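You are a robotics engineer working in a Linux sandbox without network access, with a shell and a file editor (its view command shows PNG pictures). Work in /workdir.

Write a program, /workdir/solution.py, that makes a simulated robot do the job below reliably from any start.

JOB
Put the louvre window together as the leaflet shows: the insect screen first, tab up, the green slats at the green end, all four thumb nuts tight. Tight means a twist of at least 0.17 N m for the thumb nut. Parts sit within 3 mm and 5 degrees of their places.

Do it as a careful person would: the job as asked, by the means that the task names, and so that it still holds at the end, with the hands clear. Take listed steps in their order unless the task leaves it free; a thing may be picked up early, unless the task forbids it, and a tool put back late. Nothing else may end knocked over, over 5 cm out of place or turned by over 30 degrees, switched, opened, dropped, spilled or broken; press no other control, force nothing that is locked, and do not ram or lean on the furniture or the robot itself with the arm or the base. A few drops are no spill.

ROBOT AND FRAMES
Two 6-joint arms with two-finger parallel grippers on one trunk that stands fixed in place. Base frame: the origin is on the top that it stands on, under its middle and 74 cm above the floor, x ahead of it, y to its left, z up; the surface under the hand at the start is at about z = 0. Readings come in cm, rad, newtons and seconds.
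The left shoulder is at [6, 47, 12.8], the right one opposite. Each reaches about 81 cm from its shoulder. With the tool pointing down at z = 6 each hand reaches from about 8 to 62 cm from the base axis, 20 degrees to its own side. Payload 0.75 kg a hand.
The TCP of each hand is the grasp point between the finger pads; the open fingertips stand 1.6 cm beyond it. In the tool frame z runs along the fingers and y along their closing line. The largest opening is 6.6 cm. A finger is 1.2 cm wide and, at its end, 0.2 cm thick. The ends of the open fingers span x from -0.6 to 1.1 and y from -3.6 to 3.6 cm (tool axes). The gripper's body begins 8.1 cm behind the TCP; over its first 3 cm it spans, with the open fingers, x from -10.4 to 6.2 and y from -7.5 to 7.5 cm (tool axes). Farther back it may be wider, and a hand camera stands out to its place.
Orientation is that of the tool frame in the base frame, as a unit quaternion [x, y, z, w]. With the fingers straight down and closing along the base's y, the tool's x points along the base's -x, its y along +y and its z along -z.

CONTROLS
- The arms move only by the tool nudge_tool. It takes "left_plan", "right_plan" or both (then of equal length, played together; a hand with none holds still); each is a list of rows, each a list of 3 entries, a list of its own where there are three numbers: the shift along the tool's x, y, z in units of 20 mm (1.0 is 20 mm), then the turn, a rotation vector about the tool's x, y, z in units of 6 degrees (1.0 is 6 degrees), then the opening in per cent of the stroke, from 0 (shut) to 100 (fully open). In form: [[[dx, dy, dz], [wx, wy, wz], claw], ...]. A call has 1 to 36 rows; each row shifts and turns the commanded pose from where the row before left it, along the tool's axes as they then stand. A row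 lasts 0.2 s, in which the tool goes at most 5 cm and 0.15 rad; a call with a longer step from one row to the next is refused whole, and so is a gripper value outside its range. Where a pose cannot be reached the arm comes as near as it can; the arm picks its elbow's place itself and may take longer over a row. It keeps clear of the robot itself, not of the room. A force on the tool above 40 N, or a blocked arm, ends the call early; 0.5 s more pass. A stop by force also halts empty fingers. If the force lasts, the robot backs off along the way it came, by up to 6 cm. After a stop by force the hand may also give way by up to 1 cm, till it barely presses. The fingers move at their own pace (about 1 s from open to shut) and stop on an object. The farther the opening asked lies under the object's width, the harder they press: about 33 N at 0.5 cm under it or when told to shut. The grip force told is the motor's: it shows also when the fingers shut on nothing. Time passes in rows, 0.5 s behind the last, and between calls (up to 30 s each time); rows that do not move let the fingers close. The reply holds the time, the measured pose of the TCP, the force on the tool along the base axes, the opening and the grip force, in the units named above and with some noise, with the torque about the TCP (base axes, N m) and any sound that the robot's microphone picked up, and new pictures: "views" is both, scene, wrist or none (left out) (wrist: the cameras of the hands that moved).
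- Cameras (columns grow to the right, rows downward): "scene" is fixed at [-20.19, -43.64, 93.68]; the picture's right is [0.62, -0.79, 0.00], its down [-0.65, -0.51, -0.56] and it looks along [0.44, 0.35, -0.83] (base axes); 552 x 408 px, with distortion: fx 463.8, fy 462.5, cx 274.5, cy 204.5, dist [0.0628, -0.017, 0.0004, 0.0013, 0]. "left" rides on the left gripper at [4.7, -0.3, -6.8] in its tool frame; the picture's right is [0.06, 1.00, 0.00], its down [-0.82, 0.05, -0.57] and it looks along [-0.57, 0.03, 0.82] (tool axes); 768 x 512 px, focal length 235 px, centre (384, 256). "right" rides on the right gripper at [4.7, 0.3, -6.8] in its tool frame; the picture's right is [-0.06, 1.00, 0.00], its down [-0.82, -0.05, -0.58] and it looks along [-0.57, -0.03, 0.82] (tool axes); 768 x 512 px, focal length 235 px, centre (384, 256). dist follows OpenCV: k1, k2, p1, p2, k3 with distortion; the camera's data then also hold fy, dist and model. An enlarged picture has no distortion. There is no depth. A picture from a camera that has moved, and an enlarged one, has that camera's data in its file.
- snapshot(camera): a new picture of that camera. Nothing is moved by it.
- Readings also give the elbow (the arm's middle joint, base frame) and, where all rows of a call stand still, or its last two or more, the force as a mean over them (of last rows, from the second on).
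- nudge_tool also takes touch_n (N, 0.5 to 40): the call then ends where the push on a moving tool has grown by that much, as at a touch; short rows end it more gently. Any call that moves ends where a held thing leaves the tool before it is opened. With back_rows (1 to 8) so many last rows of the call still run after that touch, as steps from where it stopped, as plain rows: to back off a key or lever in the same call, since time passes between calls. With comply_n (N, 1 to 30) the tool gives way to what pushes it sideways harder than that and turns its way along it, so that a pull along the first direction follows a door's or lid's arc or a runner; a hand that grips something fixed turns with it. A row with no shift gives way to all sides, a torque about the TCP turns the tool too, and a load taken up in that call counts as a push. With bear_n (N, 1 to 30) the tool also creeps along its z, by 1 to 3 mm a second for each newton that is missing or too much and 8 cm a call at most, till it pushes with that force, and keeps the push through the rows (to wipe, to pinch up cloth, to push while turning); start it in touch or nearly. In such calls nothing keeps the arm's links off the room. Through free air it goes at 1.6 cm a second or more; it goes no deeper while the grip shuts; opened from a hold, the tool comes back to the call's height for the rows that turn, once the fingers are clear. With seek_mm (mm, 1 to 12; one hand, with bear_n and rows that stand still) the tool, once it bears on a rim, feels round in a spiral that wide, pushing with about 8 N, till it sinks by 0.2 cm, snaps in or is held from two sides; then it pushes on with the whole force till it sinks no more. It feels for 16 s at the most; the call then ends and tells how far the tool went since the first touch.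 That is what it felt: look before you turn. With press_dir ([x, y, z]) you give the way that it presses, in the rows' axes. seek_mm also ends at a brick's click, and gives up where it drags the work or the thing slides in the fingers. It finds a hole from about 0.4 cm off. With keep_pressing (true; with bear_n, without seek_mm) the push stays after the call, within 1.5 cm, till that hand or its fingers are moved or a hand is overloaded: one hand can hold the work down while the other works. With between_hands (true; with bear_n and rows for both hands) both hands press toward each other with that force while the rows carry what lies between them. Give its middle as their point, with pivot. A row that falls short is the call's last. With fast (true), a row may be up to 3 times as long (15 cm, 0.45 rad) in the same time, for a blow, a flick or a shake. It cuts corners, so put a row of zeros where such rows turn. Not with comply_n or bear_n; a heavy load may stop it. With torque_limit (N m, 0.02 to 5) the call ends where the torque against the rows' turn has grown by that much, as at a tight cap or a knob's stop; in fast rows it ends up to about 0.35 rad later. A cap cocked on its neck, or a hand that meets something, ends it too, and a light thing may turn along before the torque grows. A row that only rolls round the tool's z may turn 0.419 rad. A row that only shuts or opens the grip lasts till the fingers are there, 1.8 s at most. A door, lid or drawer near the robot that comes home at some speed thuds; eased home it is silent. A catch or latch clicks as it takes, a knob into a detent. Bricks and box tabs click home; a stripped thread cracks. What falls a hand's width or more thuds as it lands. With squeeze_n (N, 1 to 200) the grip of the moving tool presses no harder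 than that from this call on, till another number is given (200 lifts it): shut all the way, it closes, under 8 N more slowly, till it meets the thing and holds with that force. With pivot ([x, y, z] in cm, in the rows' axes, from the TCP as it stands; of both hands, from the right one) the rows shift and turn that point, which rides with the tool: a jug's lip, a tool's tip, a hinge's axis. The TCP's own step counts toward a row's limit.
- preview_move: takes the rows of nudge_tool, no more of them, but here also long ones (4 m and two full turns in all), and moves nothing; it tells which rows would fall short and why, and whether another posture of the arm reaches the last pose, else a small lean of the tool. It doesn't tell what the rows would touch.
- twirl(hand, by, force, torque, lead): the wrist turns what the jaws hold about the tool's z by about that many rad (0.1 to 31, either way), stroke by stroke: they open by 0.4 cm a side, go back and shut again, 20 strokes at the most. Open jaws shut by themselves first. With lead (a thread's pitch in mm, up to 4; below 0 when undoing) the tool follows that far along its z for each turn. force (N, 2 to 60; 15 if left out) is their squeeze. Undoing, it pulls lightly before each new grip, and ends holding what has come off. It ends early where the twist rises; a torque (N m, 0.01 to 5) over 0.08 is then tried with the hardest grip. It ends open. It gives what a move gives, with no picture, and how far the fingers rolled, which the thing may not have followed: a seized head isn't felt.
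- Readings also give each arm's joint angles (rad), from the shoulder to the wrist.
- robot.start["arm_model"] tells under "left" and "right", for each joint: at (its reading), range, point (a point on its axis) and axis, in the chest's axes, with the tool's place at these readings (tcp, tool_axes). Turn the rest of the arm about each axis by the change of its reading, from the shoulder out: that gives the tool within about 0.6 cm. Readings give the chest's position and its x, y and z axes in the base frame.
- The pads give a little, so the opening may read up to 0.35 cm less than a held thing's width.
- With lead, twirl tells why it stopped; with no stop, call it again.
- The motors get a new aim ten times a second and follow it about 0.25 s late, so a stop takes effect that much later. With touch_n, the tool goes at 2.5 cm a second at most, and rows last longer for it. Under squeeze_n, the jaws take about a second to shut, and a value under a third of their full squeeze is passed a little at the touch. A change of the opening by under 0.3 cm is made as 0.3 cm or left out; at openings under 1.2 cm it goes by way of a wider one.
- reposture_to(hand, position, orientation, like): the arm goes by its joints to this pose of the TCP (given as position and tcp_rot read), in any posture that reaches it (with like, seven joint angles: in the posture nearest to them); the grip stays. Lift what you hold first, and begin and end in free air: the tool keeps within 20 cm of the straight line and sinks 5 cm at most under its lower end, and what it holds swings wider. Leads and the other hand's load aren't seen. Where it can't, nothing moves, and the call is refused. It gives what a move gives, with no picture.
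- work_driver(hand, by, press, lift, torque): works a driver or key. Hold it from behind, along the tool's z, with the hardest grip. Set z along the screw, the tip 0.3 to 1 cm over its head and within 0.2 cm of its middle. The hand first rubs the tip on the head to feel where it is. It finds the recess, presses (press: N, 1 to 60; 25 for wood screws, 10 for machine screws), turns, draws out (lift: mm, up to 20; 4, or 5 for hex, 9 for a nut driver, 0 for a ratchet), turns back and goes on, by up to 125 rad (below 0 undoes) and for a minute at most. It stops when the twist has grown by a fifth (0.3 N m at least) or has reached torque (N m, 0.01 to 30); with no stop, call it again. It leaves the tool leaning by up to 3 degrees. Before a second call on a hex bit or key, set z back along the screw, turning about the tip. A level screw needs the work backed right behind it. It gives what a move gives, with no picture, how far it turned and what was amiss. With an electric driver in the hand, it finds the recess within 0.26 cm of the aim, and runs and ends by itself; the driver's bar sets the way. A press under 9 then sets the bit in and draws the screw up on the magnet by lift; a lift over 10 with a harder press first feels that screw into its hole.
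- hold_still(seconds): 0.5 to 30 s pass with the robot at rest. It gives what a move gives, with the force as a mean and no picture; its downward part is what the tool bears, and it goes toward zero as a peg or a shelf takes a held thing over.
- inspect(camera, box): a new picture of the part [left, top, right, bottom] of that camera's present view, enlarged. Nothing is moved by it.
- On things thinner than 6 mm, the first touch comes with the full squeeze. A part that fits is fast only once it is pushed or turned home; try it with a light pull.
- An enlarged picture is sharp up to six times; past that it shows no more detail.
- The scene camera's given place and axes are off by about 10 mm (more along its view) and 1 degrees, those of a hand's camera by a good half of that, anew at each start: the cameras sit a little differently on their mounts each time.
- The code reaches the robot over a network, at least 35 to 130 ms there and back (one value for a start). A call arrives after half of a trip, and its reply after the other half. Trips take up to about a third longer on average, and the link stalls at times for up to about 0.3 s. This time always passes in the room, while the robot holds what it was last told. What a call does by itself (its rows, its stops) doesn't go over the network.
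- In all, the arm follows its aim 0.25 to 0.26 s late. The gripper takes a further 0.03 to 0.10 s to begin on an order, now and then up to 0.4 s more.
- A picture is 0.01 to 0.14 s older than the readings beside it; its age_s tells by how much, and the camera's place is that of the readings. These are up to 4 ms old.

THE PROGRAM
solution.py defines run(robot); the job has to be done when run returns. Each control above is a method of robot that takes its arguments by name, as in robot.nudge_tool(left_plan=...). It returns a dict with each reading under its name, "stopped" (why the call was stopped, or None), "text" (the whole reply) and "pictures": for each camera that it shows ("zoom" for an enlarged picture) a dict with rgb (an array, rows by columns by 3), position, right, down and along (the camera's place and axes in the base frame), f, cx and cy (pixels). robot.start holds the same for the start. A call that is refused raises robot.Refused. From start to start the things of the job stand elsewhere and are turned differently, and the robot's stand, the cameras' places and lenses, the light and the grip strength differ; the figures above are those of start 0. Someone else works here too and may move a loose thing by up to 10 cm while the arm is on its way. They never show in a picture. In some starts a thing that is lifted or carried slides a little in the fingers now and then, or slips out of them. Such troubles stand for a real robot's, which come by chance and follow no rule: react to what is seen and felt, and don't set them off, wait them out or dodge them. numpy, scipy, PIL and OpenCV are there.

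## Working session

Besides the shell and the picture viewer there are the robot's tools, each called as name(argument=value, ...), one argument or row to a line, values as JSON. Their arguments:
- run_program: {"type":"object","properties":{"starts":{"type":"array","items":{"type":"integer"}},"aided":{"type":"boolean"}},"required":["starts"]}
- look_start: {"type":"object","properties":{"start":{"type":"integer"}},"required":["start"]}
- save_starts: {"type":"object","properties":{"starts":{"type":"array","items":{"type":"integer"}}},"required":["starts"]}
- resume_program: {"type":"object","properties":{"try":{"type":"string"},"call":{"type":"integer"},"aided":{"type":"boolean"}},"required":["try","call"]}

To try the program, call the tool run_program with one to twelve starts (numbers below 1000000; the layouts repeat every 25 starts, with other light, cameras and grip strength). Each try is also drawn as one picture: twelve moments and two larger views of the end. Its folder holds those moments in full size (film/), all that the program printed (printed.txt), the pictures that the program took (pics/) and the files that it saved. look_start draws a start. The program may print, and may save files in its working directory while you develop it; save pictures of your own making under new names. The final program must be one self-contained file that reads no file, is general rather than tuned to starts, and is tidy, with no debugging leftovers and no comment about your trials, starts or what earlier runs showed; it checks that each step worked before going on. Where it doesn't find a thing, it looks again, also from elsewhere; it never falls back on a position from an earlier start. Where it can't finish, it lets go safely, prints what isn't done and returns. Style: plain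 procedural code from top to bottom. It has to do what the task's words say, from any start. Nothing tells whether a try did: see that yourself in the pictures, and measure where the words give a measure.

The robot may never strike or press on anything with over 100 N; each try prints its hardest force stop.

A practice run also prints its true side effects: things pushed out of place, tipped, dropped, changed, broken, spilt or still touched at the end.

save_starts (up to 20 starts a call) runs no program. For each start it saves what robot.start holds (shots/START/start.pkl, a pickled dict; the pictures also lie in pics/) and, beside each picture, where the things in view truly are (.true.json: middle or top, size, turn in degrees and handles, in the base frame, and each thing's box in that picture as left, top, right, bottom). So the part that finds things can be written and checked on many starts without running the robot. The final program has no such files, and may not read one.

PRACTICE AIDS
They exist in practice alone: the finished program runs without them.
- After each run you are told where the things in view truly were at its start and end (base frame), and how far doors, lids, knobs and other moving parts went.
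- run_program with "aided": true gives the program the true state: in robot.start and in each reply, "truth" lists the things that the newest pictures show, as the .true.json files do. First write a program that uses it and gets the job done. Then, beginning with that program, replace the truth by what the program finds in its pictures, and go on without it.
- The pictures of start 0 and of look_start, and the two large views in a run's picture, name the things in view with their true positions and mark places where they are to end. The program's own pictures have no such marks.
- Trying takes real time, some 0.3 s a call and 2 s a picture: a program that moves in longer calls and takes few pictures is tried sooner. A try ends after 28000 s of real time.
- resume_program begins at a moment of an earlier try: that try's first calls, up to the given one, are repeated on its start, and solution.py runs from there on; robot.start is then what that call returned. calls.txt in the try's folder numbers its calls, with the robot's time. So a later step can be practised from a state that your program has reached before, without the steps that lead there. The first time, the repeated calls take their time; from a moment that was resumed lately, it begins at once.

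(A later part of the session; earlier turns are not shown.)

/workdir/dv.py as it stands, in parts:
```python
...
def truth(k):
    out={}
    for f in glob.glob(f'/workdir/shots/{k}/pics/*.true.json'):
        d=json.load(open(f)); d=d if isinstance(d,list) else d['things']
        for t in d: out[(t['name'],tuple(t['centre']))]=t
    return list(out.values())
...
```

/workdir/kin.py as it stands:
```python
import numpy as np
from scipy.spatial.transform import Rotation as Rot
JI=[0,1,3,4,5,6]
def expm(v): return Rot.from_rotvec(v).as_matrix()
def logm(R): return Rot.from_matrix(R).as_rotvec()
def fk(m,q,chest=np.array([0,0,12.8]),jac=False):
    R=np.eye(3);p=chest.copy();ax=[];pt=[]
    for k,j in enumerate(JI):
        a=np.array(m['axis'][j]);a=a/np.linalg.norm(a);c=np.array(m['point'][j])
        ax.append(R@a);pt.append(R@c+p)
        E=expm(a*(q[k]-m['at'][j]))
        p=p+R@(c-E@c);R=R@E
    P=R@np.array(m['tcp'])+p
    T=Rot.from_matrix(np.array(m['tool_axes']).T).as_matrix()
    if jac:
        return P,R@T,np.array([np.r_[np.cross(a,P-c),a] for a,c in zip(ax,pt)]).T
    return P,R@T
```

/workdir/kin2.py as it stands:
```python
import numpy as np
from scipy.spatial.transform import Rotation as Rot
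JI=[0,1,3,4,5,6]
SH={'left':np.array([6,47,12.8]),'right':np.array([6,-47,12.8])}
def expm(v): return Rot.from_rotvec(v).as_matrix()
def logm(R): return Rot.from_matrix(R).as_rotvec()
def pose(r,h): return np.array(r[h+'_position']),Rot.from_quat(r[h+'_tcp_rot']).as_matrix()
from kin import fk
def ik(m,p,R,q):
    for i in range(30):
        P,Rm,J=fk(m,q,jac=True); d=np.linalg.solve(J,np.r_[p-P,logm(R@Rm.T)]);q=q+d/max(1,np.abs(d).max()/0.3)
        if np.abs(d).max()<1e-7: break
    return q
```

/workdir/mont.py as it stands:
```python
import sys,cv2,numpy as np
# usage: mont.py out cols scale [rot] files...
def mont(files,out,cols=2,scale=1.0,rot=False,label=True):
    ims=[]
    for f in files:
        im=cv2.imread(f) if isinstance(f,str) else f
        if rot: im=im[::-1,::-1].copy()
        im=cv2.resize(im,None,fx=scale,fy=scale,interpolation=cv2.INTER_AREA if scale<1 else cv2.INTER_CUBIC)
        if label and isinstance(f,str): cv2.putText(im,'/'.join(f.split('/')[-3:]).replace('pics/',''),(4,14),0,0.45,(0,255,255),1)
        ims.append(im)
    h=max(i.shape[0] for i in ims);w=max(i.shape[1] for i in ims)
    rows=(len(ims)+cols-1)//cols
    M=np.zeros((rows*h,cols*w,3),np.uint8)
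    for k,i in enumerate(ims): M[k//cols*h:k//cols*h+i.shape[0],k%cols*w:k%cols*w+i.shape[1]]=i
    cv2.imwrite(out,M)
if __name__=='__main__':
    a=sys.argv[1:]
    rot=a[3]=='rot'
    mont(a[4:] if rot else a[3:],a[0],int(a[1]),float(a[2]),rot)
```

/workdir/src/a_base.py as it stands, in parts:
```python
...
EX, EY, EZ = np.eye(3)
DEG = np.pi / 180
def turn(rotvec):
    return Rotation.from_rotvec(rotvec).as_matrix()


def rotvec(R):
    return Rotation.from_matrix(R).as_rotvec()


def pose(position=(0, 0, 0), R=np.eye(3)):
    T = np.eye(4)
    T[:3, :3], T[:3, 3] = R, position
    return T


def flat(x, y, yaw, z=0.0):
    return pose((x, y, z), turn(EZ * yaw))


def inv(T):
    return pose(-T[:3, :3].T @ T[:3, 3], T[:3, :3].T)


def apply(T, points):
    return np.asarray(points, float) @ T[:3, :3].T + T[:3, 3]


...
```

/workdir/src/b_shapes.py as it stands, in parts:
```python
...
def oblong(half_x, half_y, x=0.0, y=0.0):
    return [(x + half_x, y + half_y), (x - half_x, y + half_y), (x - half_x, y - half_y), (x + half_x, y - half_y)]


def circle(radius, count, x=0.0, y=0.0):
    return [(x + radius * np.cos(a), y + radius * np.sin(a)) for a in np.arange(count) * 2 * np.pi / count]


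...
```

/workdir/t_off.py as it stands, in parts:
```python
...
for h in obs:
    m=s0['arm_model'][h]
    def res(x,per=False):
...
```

View /workdir/v/a.png

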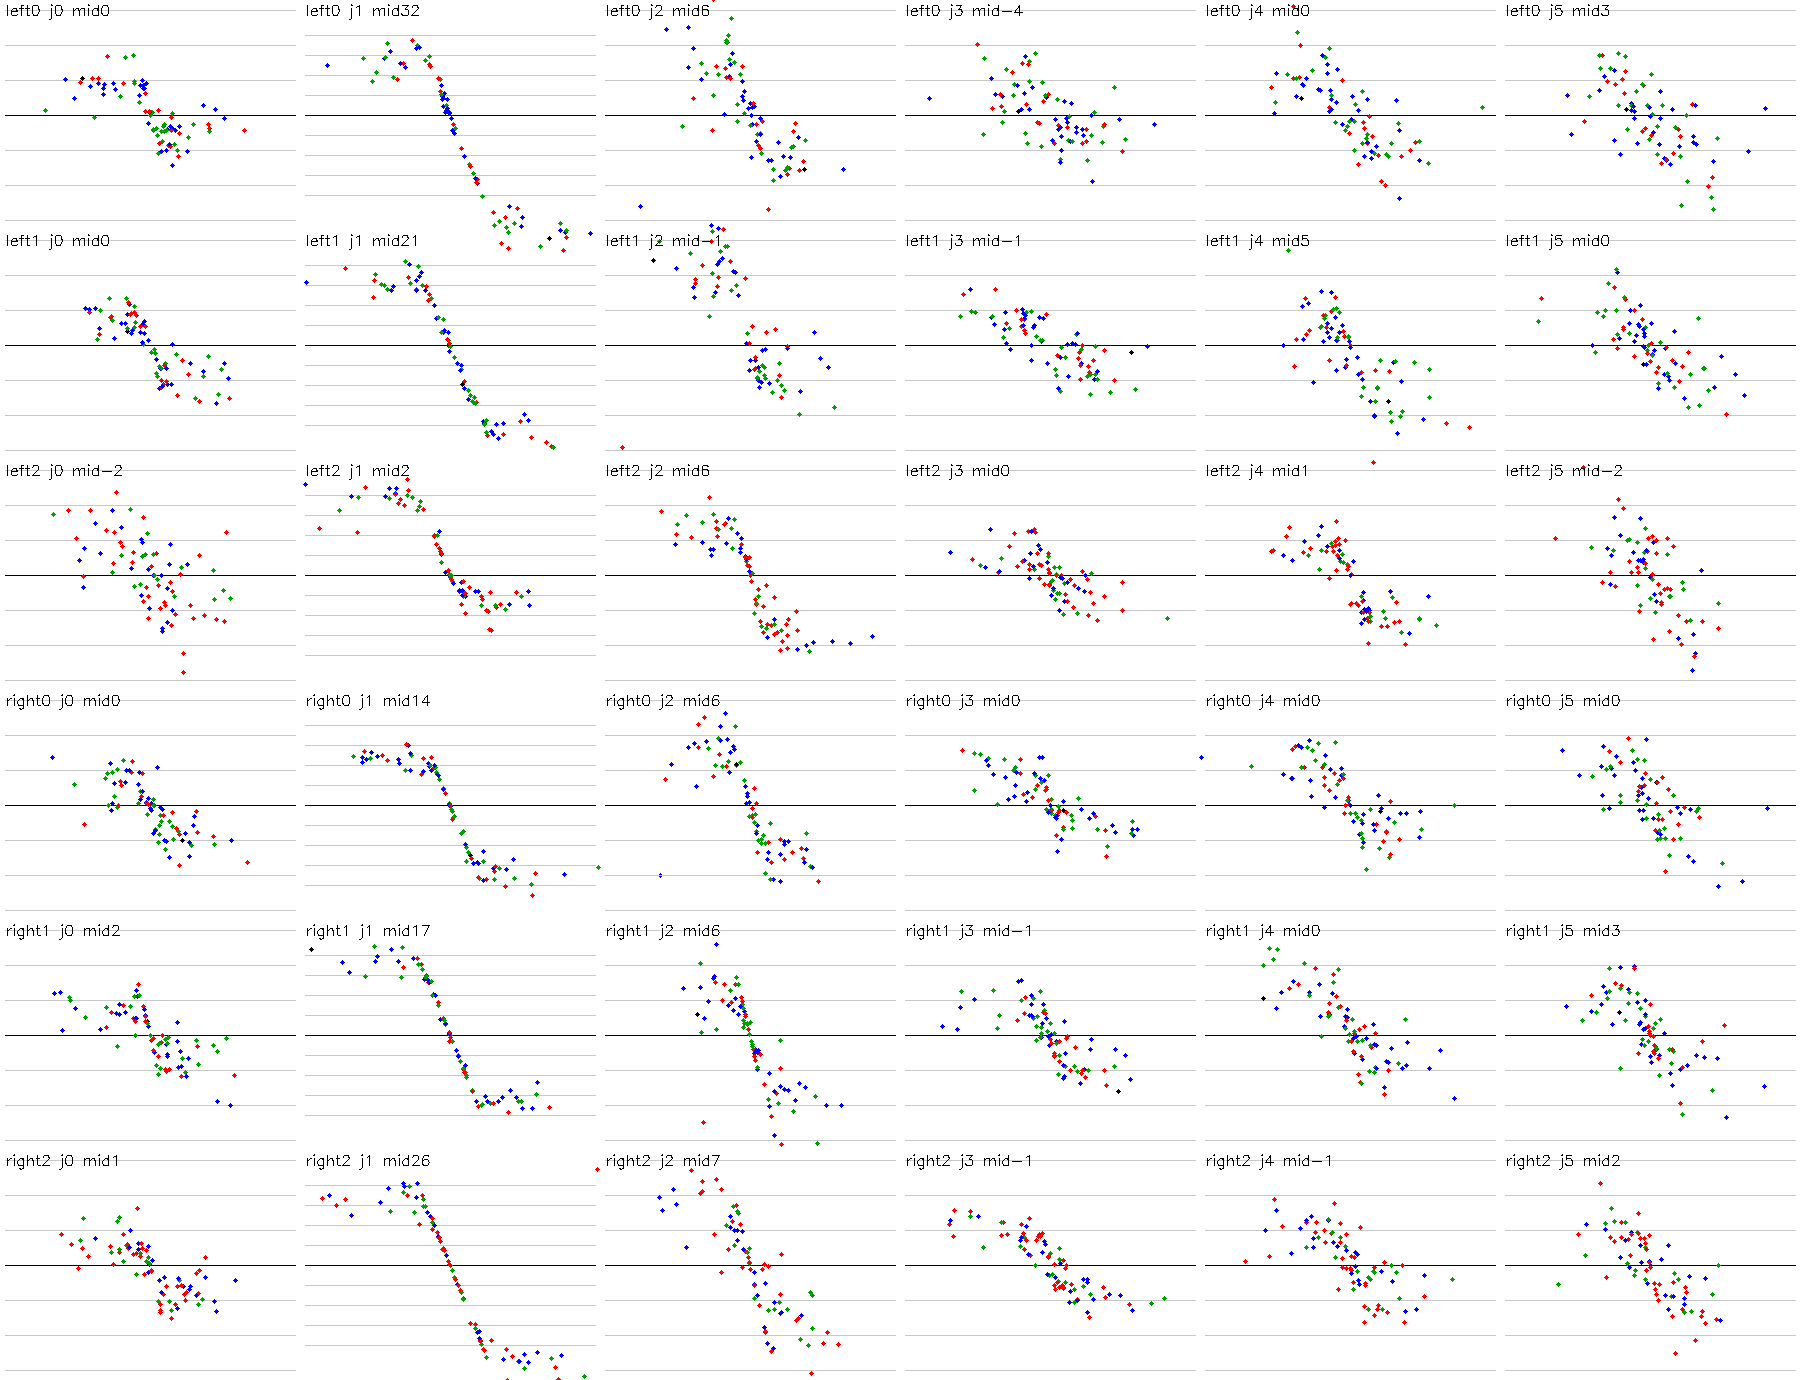

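```bash
cd /workdir && cat > t.py <<'E'
from dv import *
from kin import fk,JI
np.set_printoptions(precision=3)
rec,m=pickle.load(open(f'runs/010_start0/rec.pkl','rb'))
for h in ('left','right'):
    for k in range(3):
        R=[r for r in rec if r['h']==h and r['k']==k]
        e=np.array([np.array(r['p'])-fk(m[h],r['q'])[0] for r in R]);print(h,k,e.mean(0),e.std(0))
log=pickle.load(open('runs/009_start0/log.pkl','rb'))
for r in log[:3]+log[-4:]:
    for c,p in r['pictures'].items(): print(c,p['position'],p['right'],p['along'],p['age_s'])
    print(r.get('time'),r.get('left_position'),r.get('left_tcp_rot'),r.get('left_joint angles'),r.get('left_elbow'))
print(log[0]['text'])
print(log[-1]['pictures']['left']['position'].tolist(),log[-1]['pictures']['left']['right'].tolist())
E
python3 t.py
```

```text
left 0 [0.012 0.002 0.002] [0.028 0.022 0.041]
left 1 [-0.004  0.012 -0.008] [0.021 0.023 0.026]
left 2 [-0.002  0.002 -0.005] [0.022 0.018 0.021]
right 0 [ 0.005  0.009 -0.002] [0.022 0.02  0.023]
right 1 [-0.004  0.008  0.002] [0.025 0.023 0.03 ]
right 2 [-0.004  0.004  0.004] [0.027 0.023 0.035]
right [ 32.81 -16.33  23.95] [-0.998  0.067  0.014] [ 0.026  0.557 -0.83 ] 0.053
6.6 [25.33, 34.88, 24.76] [0.001, 1.0, 0.001, -0.001] [0.559, -0.429, 0.0, 1.927, 0.0, 1.648, 0.557] [0.01, 50.71, 42.6]
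zoom [ 32.81 -16.33  23.95] [-0.998  0.067  0.014] [ 0.026  0.557 -0.83 ] 0.03
None None None None None
right [32.62 -8.42 15.22] [-0.998  0.059  0.009] [ 0.04   0.772 -0.634] 0.038
8.9 [25.3, 34.9, 24.75] [0.001, 1.0, 0.001, -0.002] [0.559, -0.429, 0.0, 1.927, 0.0, 1.648, 0.557] [-0.02, 50.8, 42.61]
left [29.72 14.32 25.67] [ 0.998  0.059 -0.009] [ 0.026 -0.555 -0.832] 0.034
56.5 [29.94, 9.75, 18.77] [0.708, 0.707, 0.005, -0.011] [1.002, 0.309, 0.0, 1.29, -0.007, 1.567, -0.571] [14.0, 34.49, 39.6]
left [29.71 14.35 25.71] [ 0.998  0.059 -0.006] [ 0.028 -0.554 -0.832] 0.029
58.7 [29.97, 9.78, 18.8] [0.708, 0.706, 0.007, -0.01] [1.002, 0.307, 0.0, 1.29, -0.009, 1.567, -0.571] [13.89, 34.62, 39.59]
left [29.7  14.39 25.74] [ 0.998  0.059 -0.008] [ 0.026 -0.556 -0.831] 0.046
61.0 [29.95, 9.8, 18.83] [0.708, 0.706, 0.005, -0.01] [1.002, 0.305, 0.0, 1.292, -0.005, 1.567, -0.572] [13.89, 34.62, 39.59]
left [29.72 14.38 25.77] [ 0.998  0.059 -0.007] [ 0.027 -0.559 -0.829] 0.032
63.8 [29.97, 9.78, 18.85] [0.708, 0.706, 0.005, -0.009] [1.002, 0.305, 0.0, 1.293, -0.005, 1.564, -0.572] [13.89, 34.62, 39.59]
time: 6.6
left_position: [25.33, 34.88, 24.76]
left_tcp_rot: [0.001, 1.0, 0.001, -0.001]
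left_ft_force: [2.3, -1.9, 1.3]
left_mean force: [2.26, -1.79, 1.08]
left_torque: [-0.03, -0.07, -0.02]
left_width: 6.59
left_gripper_force: 0.1
left_joint angles: [0.559, -0.429, 0.0, 1.927, 0.0, 1.648, 0.557]
left_elbow: [0.01, 50.71, 42.6]
right_position: [32.99, -11.81, 17.07]
right_tcp_rot: [-0.704, 0.71, -0.002, -0.012]
right_ft_force: [3.2, 4.8, 1.0]
right_mean force: [3.76, 4.78, 1.19]
right_torque: [-0.08, 0.08, -0.01]
right_width: 6.59
right_gripper_force: 0.1
right_joint angles: [0.918, 0.314, 0.0, 1.339, -0.002, 1.513, -0.646]
right_elbow: [15.09, -35.09, 39.5]
right joints allow a turn about the tool's z of: [3.665, -2.269]
chest position: [-0.01, 0.0, 12.79]
chest axes: [[1.0, 0.0, 0.0], [0.0, 1.0, 0.0], [0.0, 0.0, 1.0]]
[29.72, 14.38, 25.77] [0.9982, 0.0589, -0.007]
```

```bash
cd /workdir && cat > solution.py <<'E'
import sys;sys.path.insert(0,'/workdir')
exec(open('/workdir/src/a_base.py').read())
import pickle
from kin import fk,JI
from kin2 import ik
np.set_printoptions(precision=2,suppress=True,linewidth=200)
DOWN=np.diag([-1.,1,-1])
def rpose(r,h): return pose(r[h+'_position'],Rotation.from_quat(r[h+'_tcp_rot']).as_matrix())
def run(robot):
    H=['left','right'];m=robot.start['arm_model'];r=robot.start
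    rng=np.random.default_rng(0);rec=[]
    P={'left':pose((27,0,20),turn(EX*-.6)@turn(EZ*np.pi/2*0)@DOWN),'right':pose((30,-30,18),DOWN)}
    C={};Q={}
    for h in H[::-1]:
        T=P[h]
        r=robot.reposture_to(hand=h,position=list(T[:3,3]),orientation=list(Rotation.from_matrix(T[:3,:3]).as_quat()),like=r[h+'_joint angles'])
        q=np.array(r[h+'_joint angles'])[JI];Q[h]=ik(m[h],T[:3,3],T[:3,:3],q);C[h]=T
    B=np.array([.02,.06,.03,.02,.02,.02]);hh=np.array([.005,.022,.009,.005,.006,.006])
    pats={'fast':[.5,1,1,0],'mid':[.5,1,1,.66,.33,0],'slow':[.5,1,1]+list(np.linspace(1,0,13)[1:]),'ease':[.5,1,1,.6,.35,.2,.12,.07,.04,.02,.01,0],
      'rev':[-.5,-1,-1,-.66,-.33,0],
      'dither':[.6*(-1)**i*(1-i/16) for i in range(16)]+[0],'dither2':[.55*np.cos(i*np.pi/2)*(1-i/32) for i in range(33)]}
    for name,pat in pats.items():
        out={h:[] for h in H}
        for i in range(14):
            plan={};dq=rng.normal(size=6)*.002
            for h in H:
                rows=[]
                for a in pat:
                    T=pose(*fk(m[h],Q[h]+dq+a*B*np.array([1,-1,1,1,1,1])));d=inv(C[h])@T
                    rows.append([list(d[:3,3]/2),list(rotvec(d[:3,:3])/DEG/6),100]);C[h]=T
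                plan[h+'_plan']=rows
            r=robot.nudge_tool(**plan)
            r2=robot.hold_still(seconds=1.5)
            for h in H:
                o=[]
                for x in (r,r2):
                    T=rpose(x,h);o+=[(ik(m[h],T[:3,3],T[:3,:3],Q[h])-Q[h]-dq)*1e3,(T[:3,3]-C[h][:3,3])*10]
                out[h].append(np.concatenate(o))
        for h in H:
            o=np.array(out[h])[1:];print(name,h,'mean',o.mean(0)[:6].round(0),'sd',o.std(0)[:6].round(1),o.std(0)[6:9].round(1),'later',o.std(0)[15:].round(1),'creep',np.sqrt(((o[:,15:]-o[:,6:9])**2).mean(0)).round(1))
E
```

```text
(no output)
```

run_program(
  starts=[1],
  aided=true,
)

```text
start 1: the program ran to its end; ended at 524 s after 198 calls; force stops 0; side effects: none; picture: runs/011_start1/film.png
truly, at the start (base frame, cm): louvre frame middle [33.7, -9.2, 4.4], turned -89.0 degrees; insect screen middle [34.5, -31.8, 1.0], turned -81.0 degrees; white slat middle [23.2, 14.4, 3.3], turned -86.0 degrees; white slat middle [31.6, 15.1, 3.3], turned -86.0 degrees; white slat middle [35.8, 15.4, 3.3], turned -86.0 degrees; white slat middle [44.2, 16.0, 3.3], turned -86.0 degrees; green slat middle [27.4, 14.8, 3.3], turned -86.0 degrees; green slat middle [40.0, 15.7, 3.3], turned -86.0 degrees; cover strip middle [31.5, -46.7, 1.6], turned -93.0 degrees; cover strip middle [31.1, -52.9, 1.6], turned -93.0 degrees; thumb nut middle [13.2, 24.4, 0.8], turned 21.0 degrees; thumb nut middle [19.7, 30.6, 0.8], turned -66.0 degrees; thumb nut middle [35.1, 35.7, 0.8], turned -108.0 degrees; thumb nut middle [35.1, 30.8, 0.8], turned -73.0 degrees; slat board middle [33.7, 15.2, 0.9], turned -86.0 degrees; corroded impeller middle [26.0, 43.0, 1.2], turned -70.0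 degrees
truly, at the end (base frame, cm): louvre frame middle [33.7, -9.2, 4.4], turned -89.0 degrees; insect screen middle [34.5, -31.8, 1.0], turned -81.0 degrees; white slat middle [23.2, 14.4, 3.3], turned -86.0 degrees; white slat middle [31.6, 15.1, 3.3], turned -86.0 degrees; white slat middle [35.8, 15.4, 3.3], turned -86.0 degrees; white slat middle [44.2, 16.0, 3.3], turned -86.0 degrees; green slat middle [27.4, 14.8, 3.3], turned -86.0 degrees; green slat middle [40.0, 15.7, 3.3], turned -86.0 degrees; cover strip middle [31.5, -46.7, 1.6], turned -93.0 degrees; cover strip middle [31.1, -52.9, 1.6], turned -93.0 degrees; thumb nut middle [13.2, 24.4, 0.8], turned 21.0 degrees; thumb nut middle [19.7, 30.6, 0.8], turned -66.0 degrees; thumb nut middle [35.1, 35.7, 0.8], turned -108.0 degrees; thumb nut middle [35.1, 30.8, 0.8], turned -73.0 degrees; slat board middle [33.7, 15.2, 0.9], turned -86.0 degrees; strip rest middle [31.3, -49.8, 0.6], turned -93.0 degrees
fast left mean [ 3.  1. 13.  1.  9.  6.] sd [1.9 3.6 6.6 3.4 4.7 4.4] [1.1 1.  0.7] later [1.  1.  0.7] creep [1.  0.6 0.4]
fast right mean [ 5. -5. 17.  2.  4.  6.] sd [2.2 3.5 4.4 0.9 3.6 2.6] [0.9 0.8 0.8] later [0.8 0.9 0.9] creep [1.3 0.5 0.3]
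mid left mean [ 2.  2. 15.  2.  6.  3.] sd [2.2 2.5 4.4 3.5 4.2 3.3] [0.6 0.7 0.6] later [0.6 0.7 0.6] creep [0.8 0.4 0.3]
mid right mean [ 7. -3. 15.  2.  3.  8.] sd [2.8 2.1 2.1 2.3 2.5 2.8] [0.7 0.6 0.6] later [0.7 0.7 0.7] creep [0.8 0.3 0.3]
slow left mean [-4.  6.  8.  1. 10.  1.] sd [2.1 1.8 3.6 3.3 2.8 3.3] [1.  0.7 0.6] later [1.  0.7 0.6] creep [0.6 0.4 0.4]
slow right mean [ 3. -1. 16.  8. -9.  4.] sd [2.3 1.9 2.2 2.9 3.9 2.7] [0.8 1.  0.5] later [1.  1.  0.6] creep [1.  0.3 0.5]
ease left mean [-9.  7.  8.  4.  9. -1.] sd [1.5 1.9 4.6 3.3 4.4 4.2] [0.5 0.5 0.9] later [0.5 0.5 0.9] creep [0.4 0.3 0.3]
ease right mean [  0.   2.  15.  10. -16.  -2.] sd [2.5 2.  2.2 2.5 1.8 4.4] [0.5 0.5 0.5] later [0.5 0.3 0.5] creep [0.7 0.2 0.4]
rev left mean [-15.  47.  -3.  -1.  -1.  -6.] sd [2.3 3.1 5.1 3.1 4.2 3.3] [1.  0.8 0.7] later [1.1 0.9 0.7] creep [0.9 0.5 0.3]
rev right mean [ -5.  34.   1.   1. -23. -10.] sd [2.7 2.6 3.6 1.8 3.5 3.4] [0.7 0.5 0.7] later [0.6 0.4 0.8] creep [0.9 0.2 0.3]
dither left mean [-12.  22.   7.   3.   2.  -4.] sd [1.9 2.1 2.9 2.7 5.1 3.3] [0.6 0.8 1.5] later [0.6 0.7 1.4] creep [0.1 0.2 0.3]
dither right mean [ -2.  17.   8.   4. -18.  -4.] sd [1.8 2.3 2.1 1.9 2.  3.5] [0.7 0.5 0.5] later [0.6 0.4 0.5] creep [0.2 0.1 0.2]
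dither2 left mean [-14.  23.  10.   0.   2.  -3.] sd [1.1 1.7 4.2 2.  3.9 4.1] [0.4 0.4 1.2] later [0.4 0.4 1.2] creep [0.1 0.1 0.2]
dither2 right mean [ -1.  16.  10.   3. -17.  -2.] sd [2.1 1.2 1.6 1.1 1.7 4.7] [0.4 0.6 0.5] later [0.4 0.6 0.5] creep [0.1 0.1 0.2]
```

```bash
cd /workdir && ls runs/011_start1; head -c 1500 runs/011_start1/calls.txt
```

```text
calls.txt
film
film.png
pics
printed.txt
solution.py
1 1.8 s reposture_to
2 3.5 s reposture_to
3 4.9 s nudge_tool
4 7.0 s hold_still
5 8.4 s nudge_tool
6 10.4 s hold_still
7 11.9 s nudge_tool
8 14.0 s hold_still
9 15.4 s nudge_tool
10 17.4 s hold_still
11 18.8 s nudge_tool
12 20.9 s hold_still
13 22.2 s nudge_tool
14 24.3 s hold_still
15 25.9 s nudge_tool
16 28.0 s hold_still
17 29.4 s nudge_tool
18 31.4 s hold_still
19 32.8 s nudge_tool
20 34.9 s hold_still
21 36.4 s nudge_tool
22 38.5 s hold_still
23 39.9 s nudge_tool
24 42.0 s hold_still
25 43.3 s nudge_tool
26 45.4 s hold_still
27 46.8 s nudge_tool
28 48.8 s hold_still
29 50.2 s nudge_tool
30 52.3 s hold_still
31 54.0 s nudge_tool
32 56.1 s hold_still
33 57.9 s nudge_tool
34 60.0 s hold_still
35 61.8 s nudge_tool
36 63.8 s hold_still
37 65.6 s nudge_tool
38 67.7 s hold_still
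39 69.5 s nudge_tool
40 71.5 s hold_still
41 73.3 s nudge_tool
42 75.4 s hold_still
43 77.1 s nudge_tool
44 79.2 s hold_still
45 81.0 s nudge_tool
46 83.0 s hold_still
47 84.8 s nudge_tool
48 86.9 s hold_still
49 88.7 s nudge_tool
50 90.7 s hold_still
51 92.6 s nudge_tool
52 94.7 s hold_still
53 96.5 s nudge_tool
54 98.5 s hold_still
55 100.3 s nudge_tool
56 102.4 s hold_still
57 104.2 s nudge_tool
58 106.2 s hold_still
59 109.8 s nudge_tool
60 111.9 s hold_still
61 115.5 s nudge_tool
62 117.5 s hold_still
63 121.1 s nudge_tool
64 123.2 s hold_still
65 126.8 s nudge_tool
66 128.8 s hold_still
67 132.4 s nudge_tool
68 134.5 s hold_still
69 138.1 s nudge_tool
70 140.1 s hold_still
71 143.7 s nudge_tool
72
```

```bash
cd /workdir && cat > solution.py <<'E'
import sys;sys.path.insert(0,'/workdir')
exec(open('/workdir/src/a_base.py').read())
import pickle
from kin import fk,JI
from kin2 import ik
np.set_printoptions(precision=2,suppress=True,linewidth=200)
DOWN=np.diag([-1.,1,-1])
def rpose(r,h): return pose(r[h+'_position'],Rotation.from_quat(r[h+'_tcp_rot']).as_matrix())
def run(robot):
    h='right';r=robot.start;T=pose((30,-30,22),DOWN)
    def home(): return robot.reposture_to(hand=h,position=list(T[:3,3]),orientation=list(Rotation.from_matrix(T[:3,:3]).as_quat()))
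    def rep(n,a,b):
        d=inv(rpose(a,h))@rpose(b,h);print(n,d[:3,3],rotvec(d[:3,:3])*1e3)
    a=home()
    for i in range(4): b=robot.nudge_tool(right_plan=[[[0.004,0,0],[0,0,0.004],100]]*36)
    rep('tiny rows: 1.15 cm, 60 mrad',a,b)
    a=home()
    for i in range(50): b=robot.nudge_tool(right_plan=[[[0.002,0,0],[0,0,0.004],100]])
    rep('tiny calls: 0.2 cm, 21 mrad',a,b)
    a=home()
    for k in range(3):
        for i in range(15): b=robot.nudge_tool(right_plan=[[[1,0,0],[0,0,0],100],[[-1,0,0],[0,0,0],100]])
        rep('shift to and fro',a,b)
    a=home()
    for k in range(3):
        for i in range(15): b=robot.nudge_tool(right_plan=[[[0,0,0],[.3,.4,.5],100],[[0,0,0],[-.3,-.4,-.5],100]])
        rep('turn to and fro',a,b)
    a=home()
    D=pose((1,1.5,.5),turn([.03,.04,.05]));row=lambda d:[list(d[:3,3]/2),list(rotvec(d[:3,:3])/DEG/6),100]
    for k in range(3):
        for i in range(15): b=robot.nudge_tool(right_plan=[row(D),row(inv(D))])
        rep('both to and fro',a,b)
    print(robot.preview_move(right_plan=[row(D)])['text'])
E
```

```text
(no output)
```

run_program(
  starts=[1],
  aided=true,
)

```text
start 1: the program ran to its end; ended at 206 s after 195 calls; force stops 0; side effects: none; picture: runs/012_start1/film.png
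truly, at the start (base frame, cm): louvre frame middle [33.7, -9.2, 4.4], turned -89.0 degrees; insect screen middle [34.5, -31.8, 1.0], turned -81.0 degrees; white slat middle [23.2, 14.4, 3.3], turned -86.0 degrees; white slat middle [31.6, 15.1, 3.3], turned -86.0 degrees; white slat middle [35.8, 15.4, 3.3], turned -86.0 degrees; white slat middle [44.2, 16.0, 3.3], turned -86.0 degrees; green slat middle [27.4, 14.8, 3.3], turned -86.0 degrees; green slat middle [40.0, 15.7, 3.3], turned -86.0 degrees; cover strip middle [31.5, -46.7, 1.6], turned -93.0 degrees; cover strip middle [31.1, -52.9, 1.6], turned -93.0 degrees; thumb nut middle [13.2, 24.4, 0.8], turned 21.0 degrees; thumb nut middle [19.7, 30.6, 0.8], turned -66.0 degrees; thumb nut middle [35.1, 35.7, 0.8], turned -108.0 degrees; thumb nut middle [35.1, 30.8, 0.8], turned -73.0 degrees; slat board middle [33.7, 15.2, 0.9], turned -86.0 degrees; corroded impeller middle [26.0, 43.0, 1.2], turned -70.0 degrees
truly, at the end (base frame, cm): louvre frame middle [33.7, -9.2, 4.4], turned -89.0 degrees; insect screen middle [34.5, -31.8, 1.0], turned -81.0 degrees; white slat middle [23.2, 14.4, 3.3], turned -86.0 degrees; white slat middle [31.6, 15.1, 3.3], turned -86.0 degrees; white slat middle [35.8, 15.4, 3.3], turned -86.0 degrees; white slat middle [44.2, 16.0, 3.3], turned -86.0 degrees; green slat middle [27.4, 14.8, 3.3], turned -86.0 degrees; green slat middle [40.0, 15.7, 3.3], turned -86.0 degrees; cover strip middle [31.5, -46.7, 1.6], turned -93.0 degrees; cover strip middle [31.1, -52.9, 1.6], turned -93.0 degrees; thumb nut middle [13.2, 24.4, 0.8], turned 21.0 degrees; thumb nut middle [19.7, 30.6, 0.8], turned -66.0 degrees; thumb nut middle [35.1, 35.7, 0.8], turned -108.0 degrees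; thumb nut middle [35.1, 30.8, 0.8], turned -73.0 degrees; slat board middle [33.7, 15.2, 0.9], turned -86.0 degrees; strip rest middle [31.3, -49.8, 0.6], turned -93.0 degrees
tiny rows: 1.15 cm, 60 mrad [ 1.41 -0.12  0.07] [ 3.47  2.33 48.01]
tiny calls: 0.2 cm, 21 mrad [-0.28  0.13 -0.05] [-0.11 -3.93 18.01]
shift to and fro [ 0.46 -0.22  0.18] [ 6.02  7.98 -2.01]
shift to and fro [0.27 0.04 0.01] [ 2.02  3.99 -2.01]
shift to and fro [ 0.39 -0.08  0.08] [ 2.02  3.99 -2.01]
turn to and fro [-0.39  0.17  0.18] [6. 8. 2.]
turn to and fro [-0.46  0.21  0.16] [5.98 6.01 4.01]
turn to and fro [-0.46  0.24  0.28] [3.98 6.02 3.99]
both to and fro [ 0.32 -0.05  0.14] [ 6.02  7.98 -2.  ]
both to and fro [0.22 0.38 0.08] [6.   3.99 0.03]
both to and fro [ 0.47  0.22 -0.01] [ 7.99 10.    2.  ]
every row is in reach
```

```bash
cd /workdir && cp runs/011_start1/solution.py solution.py && python3 - <<'E'
s=open('solution.py').read()
s=s.replace("rows.append([list(d[:3,3]/2),list(rotvec(d[:3,:3])/DEG/6),100]);C[h]=T","a_,b_=(d[:3,3]/2).round(3),(rotvec(d[:3,:3])/DEG/6).round(3);rows.append([list(a_),list(b_),100]);C[h]=C[h]@pose(a_*2,turn(b_*6*DEG))")
s=s.replace("for name,pat in pats.items():","for name,pat in list(pats.items())+[('mid',pats['mid'])]:")
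s=s.replace("            r2=robot.hold_still(seconds=1.5)","            r2=r")
s=s.replace(",'later',o.std(0)[15:].round(1),'creep',np.sqrt(((o[:,15:]-o[:,6:9])**2).mean(0)).round(1))",",o[:,4].round(0))")
open('solution.py','w').write(s)
E
```

```text
(no output)
```

run_program(
  starts=[1],
  aided=true,
)

```text
start 1: the program ran to its end; ended at 347 s after 114 calls; force stops 0; side effects: none; picture: runs/013_start1/film.png
truly, at the start (base frame, cm): louvre frame middle [33.7, -9.2, 4.4], turned -89.0 degrees; insect screen middle [34.5, -31.8, 1.0], turned -81.0 degrees; white slat middle [23.2, 14.4, 3.3], turned -86.0 degrees; white slat middle [31.6, 15.1, 3.3], turned -86.0 degrees; white slat middle [35.8, 15.4, 3.3], turned -86.0 degrees; white slat middle [44.2, 16.0, 3.3], turned -86.0 degrees; green slat middle [27.4, 14.8, 3.3], turned -86.0 degrees; green slat middle [40.0, 15.7, 3.3], turned -86.0 degrees; cover strip middle [31.5, -46.7, 1.6], turned -93.0 degrees; cover strip middle [31.1, -52.9, 1.6], turned -93.0 degrees; thumb nut middle [13.2, 24.4, 0.8], turned 21.0 degrees; thumb nut middle [19.7, 30.6, 0.8], turned -66.0 degrees; thumb nut middle [35.1, 35.7, 0.8], turned -108.0 degrees; thumb nut middle [35.1, 30.8, 0.8], turned -73.0 degrees; slat board middle [33.7, 15.2, 0.9], turned -86.0 degrees; corroded impeller middle [26.0, 43.0, 1.2], turned -70.0 degrees
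truly, at the end (base frame, cm): louvre frame middle [33.7, -9.2, 4.4], turned -89.0 degrees; insect screen middle [34.5, -31.8, 1.0], turned -81.0 degrees; white slat middle [23.2, 14.4, 3.3], turned -86.0 degrees; white slat middle [31.6, 15.1, 3.3], turned -86.0 degrees; white slat middle [35.8, 15.4, 3.3], turned -86.0 degrees; white slat middle [44.2, 16.0, 3.3], turned -86.0 degrees; green slat middle [27.4, 14.8, 3.3], turned -86.0 degrees; green slat middle [40.0, 15.7, 3.3], turned -86.0 degrees; cover strip middle [31.5, -46.7, 1.6], turned -93.0 degrees; cover strip middle [31.1, -52.9, 1.6], turned -93.0 degrees; thumb nut middle [13.2, 24.4, 0.8], turned 21.0 degrees; thumb nut middle [19.7, 30.6, 0.8], turned -66.0 degrees; thumb nut middle [35.1, 35.7, 0.8], turned -108.0 degrees; thumb nut middle [35.1, 30.8, 0.8], turned -73.0 degrees; slat board middle [33.7, 15.2, 0.9], turned -86.0 degrees; strip rest middle [31.3, -49.8, 0.6], turned -93.0 degrees
fast left mean [ 3.  1. 13.  1.  9.  6.] sd [2.7 5.  8.8 2.  7.  4.2] [1.3 1.1 0.8] [-0.  6.  9. -1.  9. -0. 12. 13. 18. 18. 15. 17. -1.]
fast right mean [ 5. -6. 17.  1.  4.  7.] sd [2.7 3.2 3.5 1.7 3.4 3.9] [0.9 0.8 0.7] [-2.  3.  6.  9.  9.  3.  4.  1.  1.  3.  4.  7.  9.]
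mid left mean [ 2.  3. 15.  0.  5.  4.] sd [1.6 1.9 3.5 2.4 4.3 3.9] [0.5 0.6 0.6] [ 1.  0.  4.  7.  5. -2.  4.  4. 10. 10.  9.  9. -4.]
mid right mean [ 6. -3. 15.  2.  3.  8.] sd [2.4 2.3 3.3 1.6 3.1 2.9] [0.6 0.6 0.7] [ 6. -3.  2.  2.  4.  3.  0.  3. 11.  2.  5.  2.  0.]
slow left mean [-3.  9.  4.  2. 16. -5.] sd [2.6 2.  4.6 2.2 5.7 4.8] [0.8 0.7 0.5] [ 3.  8. 15. 15. 12. 16. 16. 19. 19. 18. 23. 22. 24.]
slow right mean [ 6.  2. 11.  2. -2.  8.] sd [1.6 3.3 2.7 1.9 1.6 2.5] [0.8 0.9 0.4] [-1. -2.  1. -1.  1.  1. -3. -3. -4. -2. -1. -2. -3.]
ease left mean [ -9.  15.  -7.   6.  27. -13.] sd [2.  2.  3.8 3.4 2.6 6. ] [0.6 0.7 0.7] [29. 29. 27. 30. 26. 31. 25. 23. 26. 28. 27. 26. 21.]
ease right mean [ 6.  6.  9. -0. -8.  5.] sd [2.1 2.4 2.9 2.1 3.1 2.9] [0.6 0.5 0.6] [ -8.  -3.  -4.  -6.  -6.  -6.  -6.  -9.  -7. -14. -12. -10. -12.]
rev left mean [-14.  56. -20.  -2.  21. -16.] sd [2.6 2.7 4.6 3.5 2.9 4.9] [1.  0.9 0.8] [16. 18. 23. 18. 22. 19. 22. 24. 26. 25. 23. 22. 20.]
rev right mean [  2.  39.  -5.  -9. -14.  -0.] sd [2.2 3.  3.4 2.4 2.9 4.6] [0.6 0.5 0.7] [-19. -18. -17. -14. -14. -12. -14. -13. -13.  -8. -12. -11. -11.]
dither left mean [-10.  32. -10.   1.  21. -14.] sd [1.3 2.3 2.2 2.1 2.7 3.6] [0.5 0.7 1.4] [20. 24. 20. 20. 21. 18. 18. 21. 16. 27. 24. 22. 22.]
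dither right mean [  5.  21.   4.  -6. -13.   6.] sd [2.8 2.2 2.2 1.  2.3 3.4] [0.8 0.7 0.7] [-11.  -9. -10. -13. -15. -13. -15. -15. -11. -13. -16.  -9. -14.]
dither2 left mean [-11.  33.  -9.   1.  21. -16.] sd [1.1 2.3 3.2 3.  3.3 3.6] [0.4 0.4 1.4] [22. 25. 26. 19. 22. 19. 22. 25. 23. 18. 16. 24. 15.]
dither2 right mean [  5.  19.   5.  -6. -13.   7.] sd [1.4 1.6 1.7 1.4 1.8 2.5] [0.4 0.5 0.7] [-14. -11. -16. -11. -11. -12. -13. -10. -13. -16. -13. -14. -12.]
mid left mean [ -9.  13.   4.   6.  21. -16.] sd [1.8 2.9 3.3 2.1 2.4 2.9] [0.7 0.7 0.8] [20. 20. 21. 22. 18. 23. 25. 17. 18. 20. 24. 24. 23.]
mid right mean [12.  4. 12. -4. -9. 13.] sd [2.  3.2 3.7 2.5 3.3 3.6] [0.7 0.5 0.8] [ -9. -12.  -7.  -6. -11. -14. -13.  -4.  -8.  -8.  -4. -14. -11.]
```

```bash
cd /workdir && cat > t.py <<'E'
from dv import *
from kin import *
from kin2 import ik
s=pickle.load(open('shots/0/start.pkl','rb'));m=s['arm_model']['left']
print(np.array(m['range'])[JI]);print(np.array(m['point'])[JI],np.array(m['axis'])[JI])
im=np.full((1300,1000,3),255,np.uint8);px=lambda p:(int(800-p[1]*10-150),int(800-p[0]*10))
im=np.full((900,1400,3),255,np.uint8);px=lambda p:(int(700-p[1]*10),int(780-p[0]*10))
for k in [0,1,2,3,4,5,6,7,8,9,10,11,12,13,14,16,20,24]:
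    T=truth(k);o=[]
    for t in T:
        c=t['centre']
        if t['name']=='thumb nut':
            q=ik(m,np.array([c[0],c[1],1.8]),np.diag([-1.,1,-1]),np.array([np.arctan2(c[1]-47,c[0]-6)+1.4,0,1.9,0,1.3,0.5]))
            o.append((c[0],c[1],round(np.hypot(c[0]-6,c[1]-47)),q[[0,1,2,4]].round(2).tolist()) if np.hypot(c[0]-6,c[1]-47)<20 else tuple(c[:2]))
        col={'thumb nut':(0,0,0),'slat board':(0,120,200),'louvre frame':(120,120,120),'insect screen':(200,0,0),'cover strip':(200,0,200),'leaflet':(0,0,255)}.get(t['name'],(0,180,0))
        if 'slat' in t['name'] and 'board' not in t['name']: continue
        if 'size' in t:
            P=apply(flat(c[0],c[1],t['yaw']*DEG),[(x,y,0) for x,y in oblong(t['size'][0]/2,t['size'][1]/2)])
            cv2.polylines(im,[np.array([px(p) for p in P])],True,col,1)
    print(k,o,set(t['name'] for t in T)-{'thumb nut','slat board','louvre frame','insect screen','cover strip','leaflet','white slat','green slat'})
for c,r in (((0,0),5.5),((6,47),10),((6,-47),10),((6,47),58),((6,-47),58)): cv2.circle(im,px(c),int(r*10),(0,0,0),2 if r<20 else 1)
cv2.imwrite('v/a.png',im)
E
python3 t.py
```

```text
[[-3.05  3.05]
 [-1.82  1.22]
 [ 0.03  3.11]
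 [-3.05  3.05]
 [-1.83  2.2 ]
 [-3.05  3.05]]
[[ 6.   47.   -4.8 ]
 [ 6.   47.    0.  ]
 [12.57 41.5  29.36]
 [27.87 28.68 30.66]
 [35.51 22.27 31.3 ]
 [35.43 22.34 20.83]] [[ 0.    0.   -1.  ]
 [ 0.64  0.77  0.  ]
 [ 0.64  0.77  0.  ]
 [-0.77  0.64 -0.06]
 [ 0.64  0.77  0.  ]
 [ 0.01 -0.01  1.  ]]
0 [(11.8, 23.3), (38.9, 38.7), (33.8, 36.3), (50.6, 24.6)] set()
1 [(13.2, 24.4), (19.7, 30.6), (35.1, 35.7), (35.1, 30.8)] {'corroded impeller'}
2 [(8.6, 23.8), (24.5, 37.7), (46.5, 32.4), (39.1, 41.1)] set()
3 [(7.9, 23.5), (31.7, 35.0), (32.0, 29.8), (38.5, 34.0)] set()
4 [(11.2, 29.4, 18, [1.28, -0.28, 2.65, 0.77]), (18.6, 38.1, 15, [0.61, -0.39, 2.74, 0.79]), (34.0, 37.1), (42.9, 41.0)] set()
5 [(28.6, 41.2), (24.9, 35.6), (35.7, 40.0), (35.7, 33.9)] set()
6 [(24.9, 40.5, 20, [0.33, -0.22, 2.6, 0.77]), (12.3, 36.5, 12, [1.03, -0.54, 2.83, 0.85]), (28.4, 35.6), (53.2, 24.1)] set()
7 [(16.1, 37.2, 14, [0.77, -0.45, 2.78, 0.81]), (24.5, 33.7), (34.8, 38.8), (53.1, 30.5)] set()
8 [(6.6, 22.7), (19.8, 35.6, 18, [0.69, -0.3, 2.66, 0.77]), (44.7, 27.6), (50.2, 34.3)] set()
9 [(17.4, 26.0), (19.9, 32.0), (22.7, 38.6, 19, [0.47, -0.27, 2.64, 0.77]), (33.9, 38.1)] set()
10 [(5.2, 13.9), (30.2, 35.4), (24.5, 32.5), (52.1, 18.8)] set()
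11 [(1.4, 26.8), (19.0, 39.1, 15, [0.55, -0.4, 2.75, 0.8]), (39.5, 35.9), (46.1, 30.3)] set()
12 [(12.3, 33.6, 15, [1.13, -0.42, 2.76, 0.8]), (21.9, 38.0, 18, [0.51, -0.28, 2.65, 0.77]), (36.0, 37.1), (48.8, 23.7)] set()
13 [(1.5, 21.7), (28.6, 33.9), (35.3, 34.7), (43.3, 38.7)] set()
14 [(18.5, 36.2, 17, [0.71, -0.35, 2.71, 0.78]), (29.1, 38.3), (46.3, 29.5), (55.1, 32.8)] {'corroded impeller'}
16 [(18.6, 38.1, 15, [0.61, -0.39, 2.74, 0.79]), (29.1, 33.9), (36.0, 40.5), (37.1, 35.4)] set()
20 [(15.0, 34.0, 16, [0.96, -0.38, 2.73, 0.79]), (27.5, 38.2), (36.6, 37.9), (42.7, 36.3)] set()
24 [(16.1, 30.3, 20, [1.03, -0.24, 2.61, 0.77]), (20.9, 34.1, 20, [0.71, -0.23, 2.61, 0.77]), (40.2, 32.8), (49.7, 39.0)] {'corroded impeller'}
```

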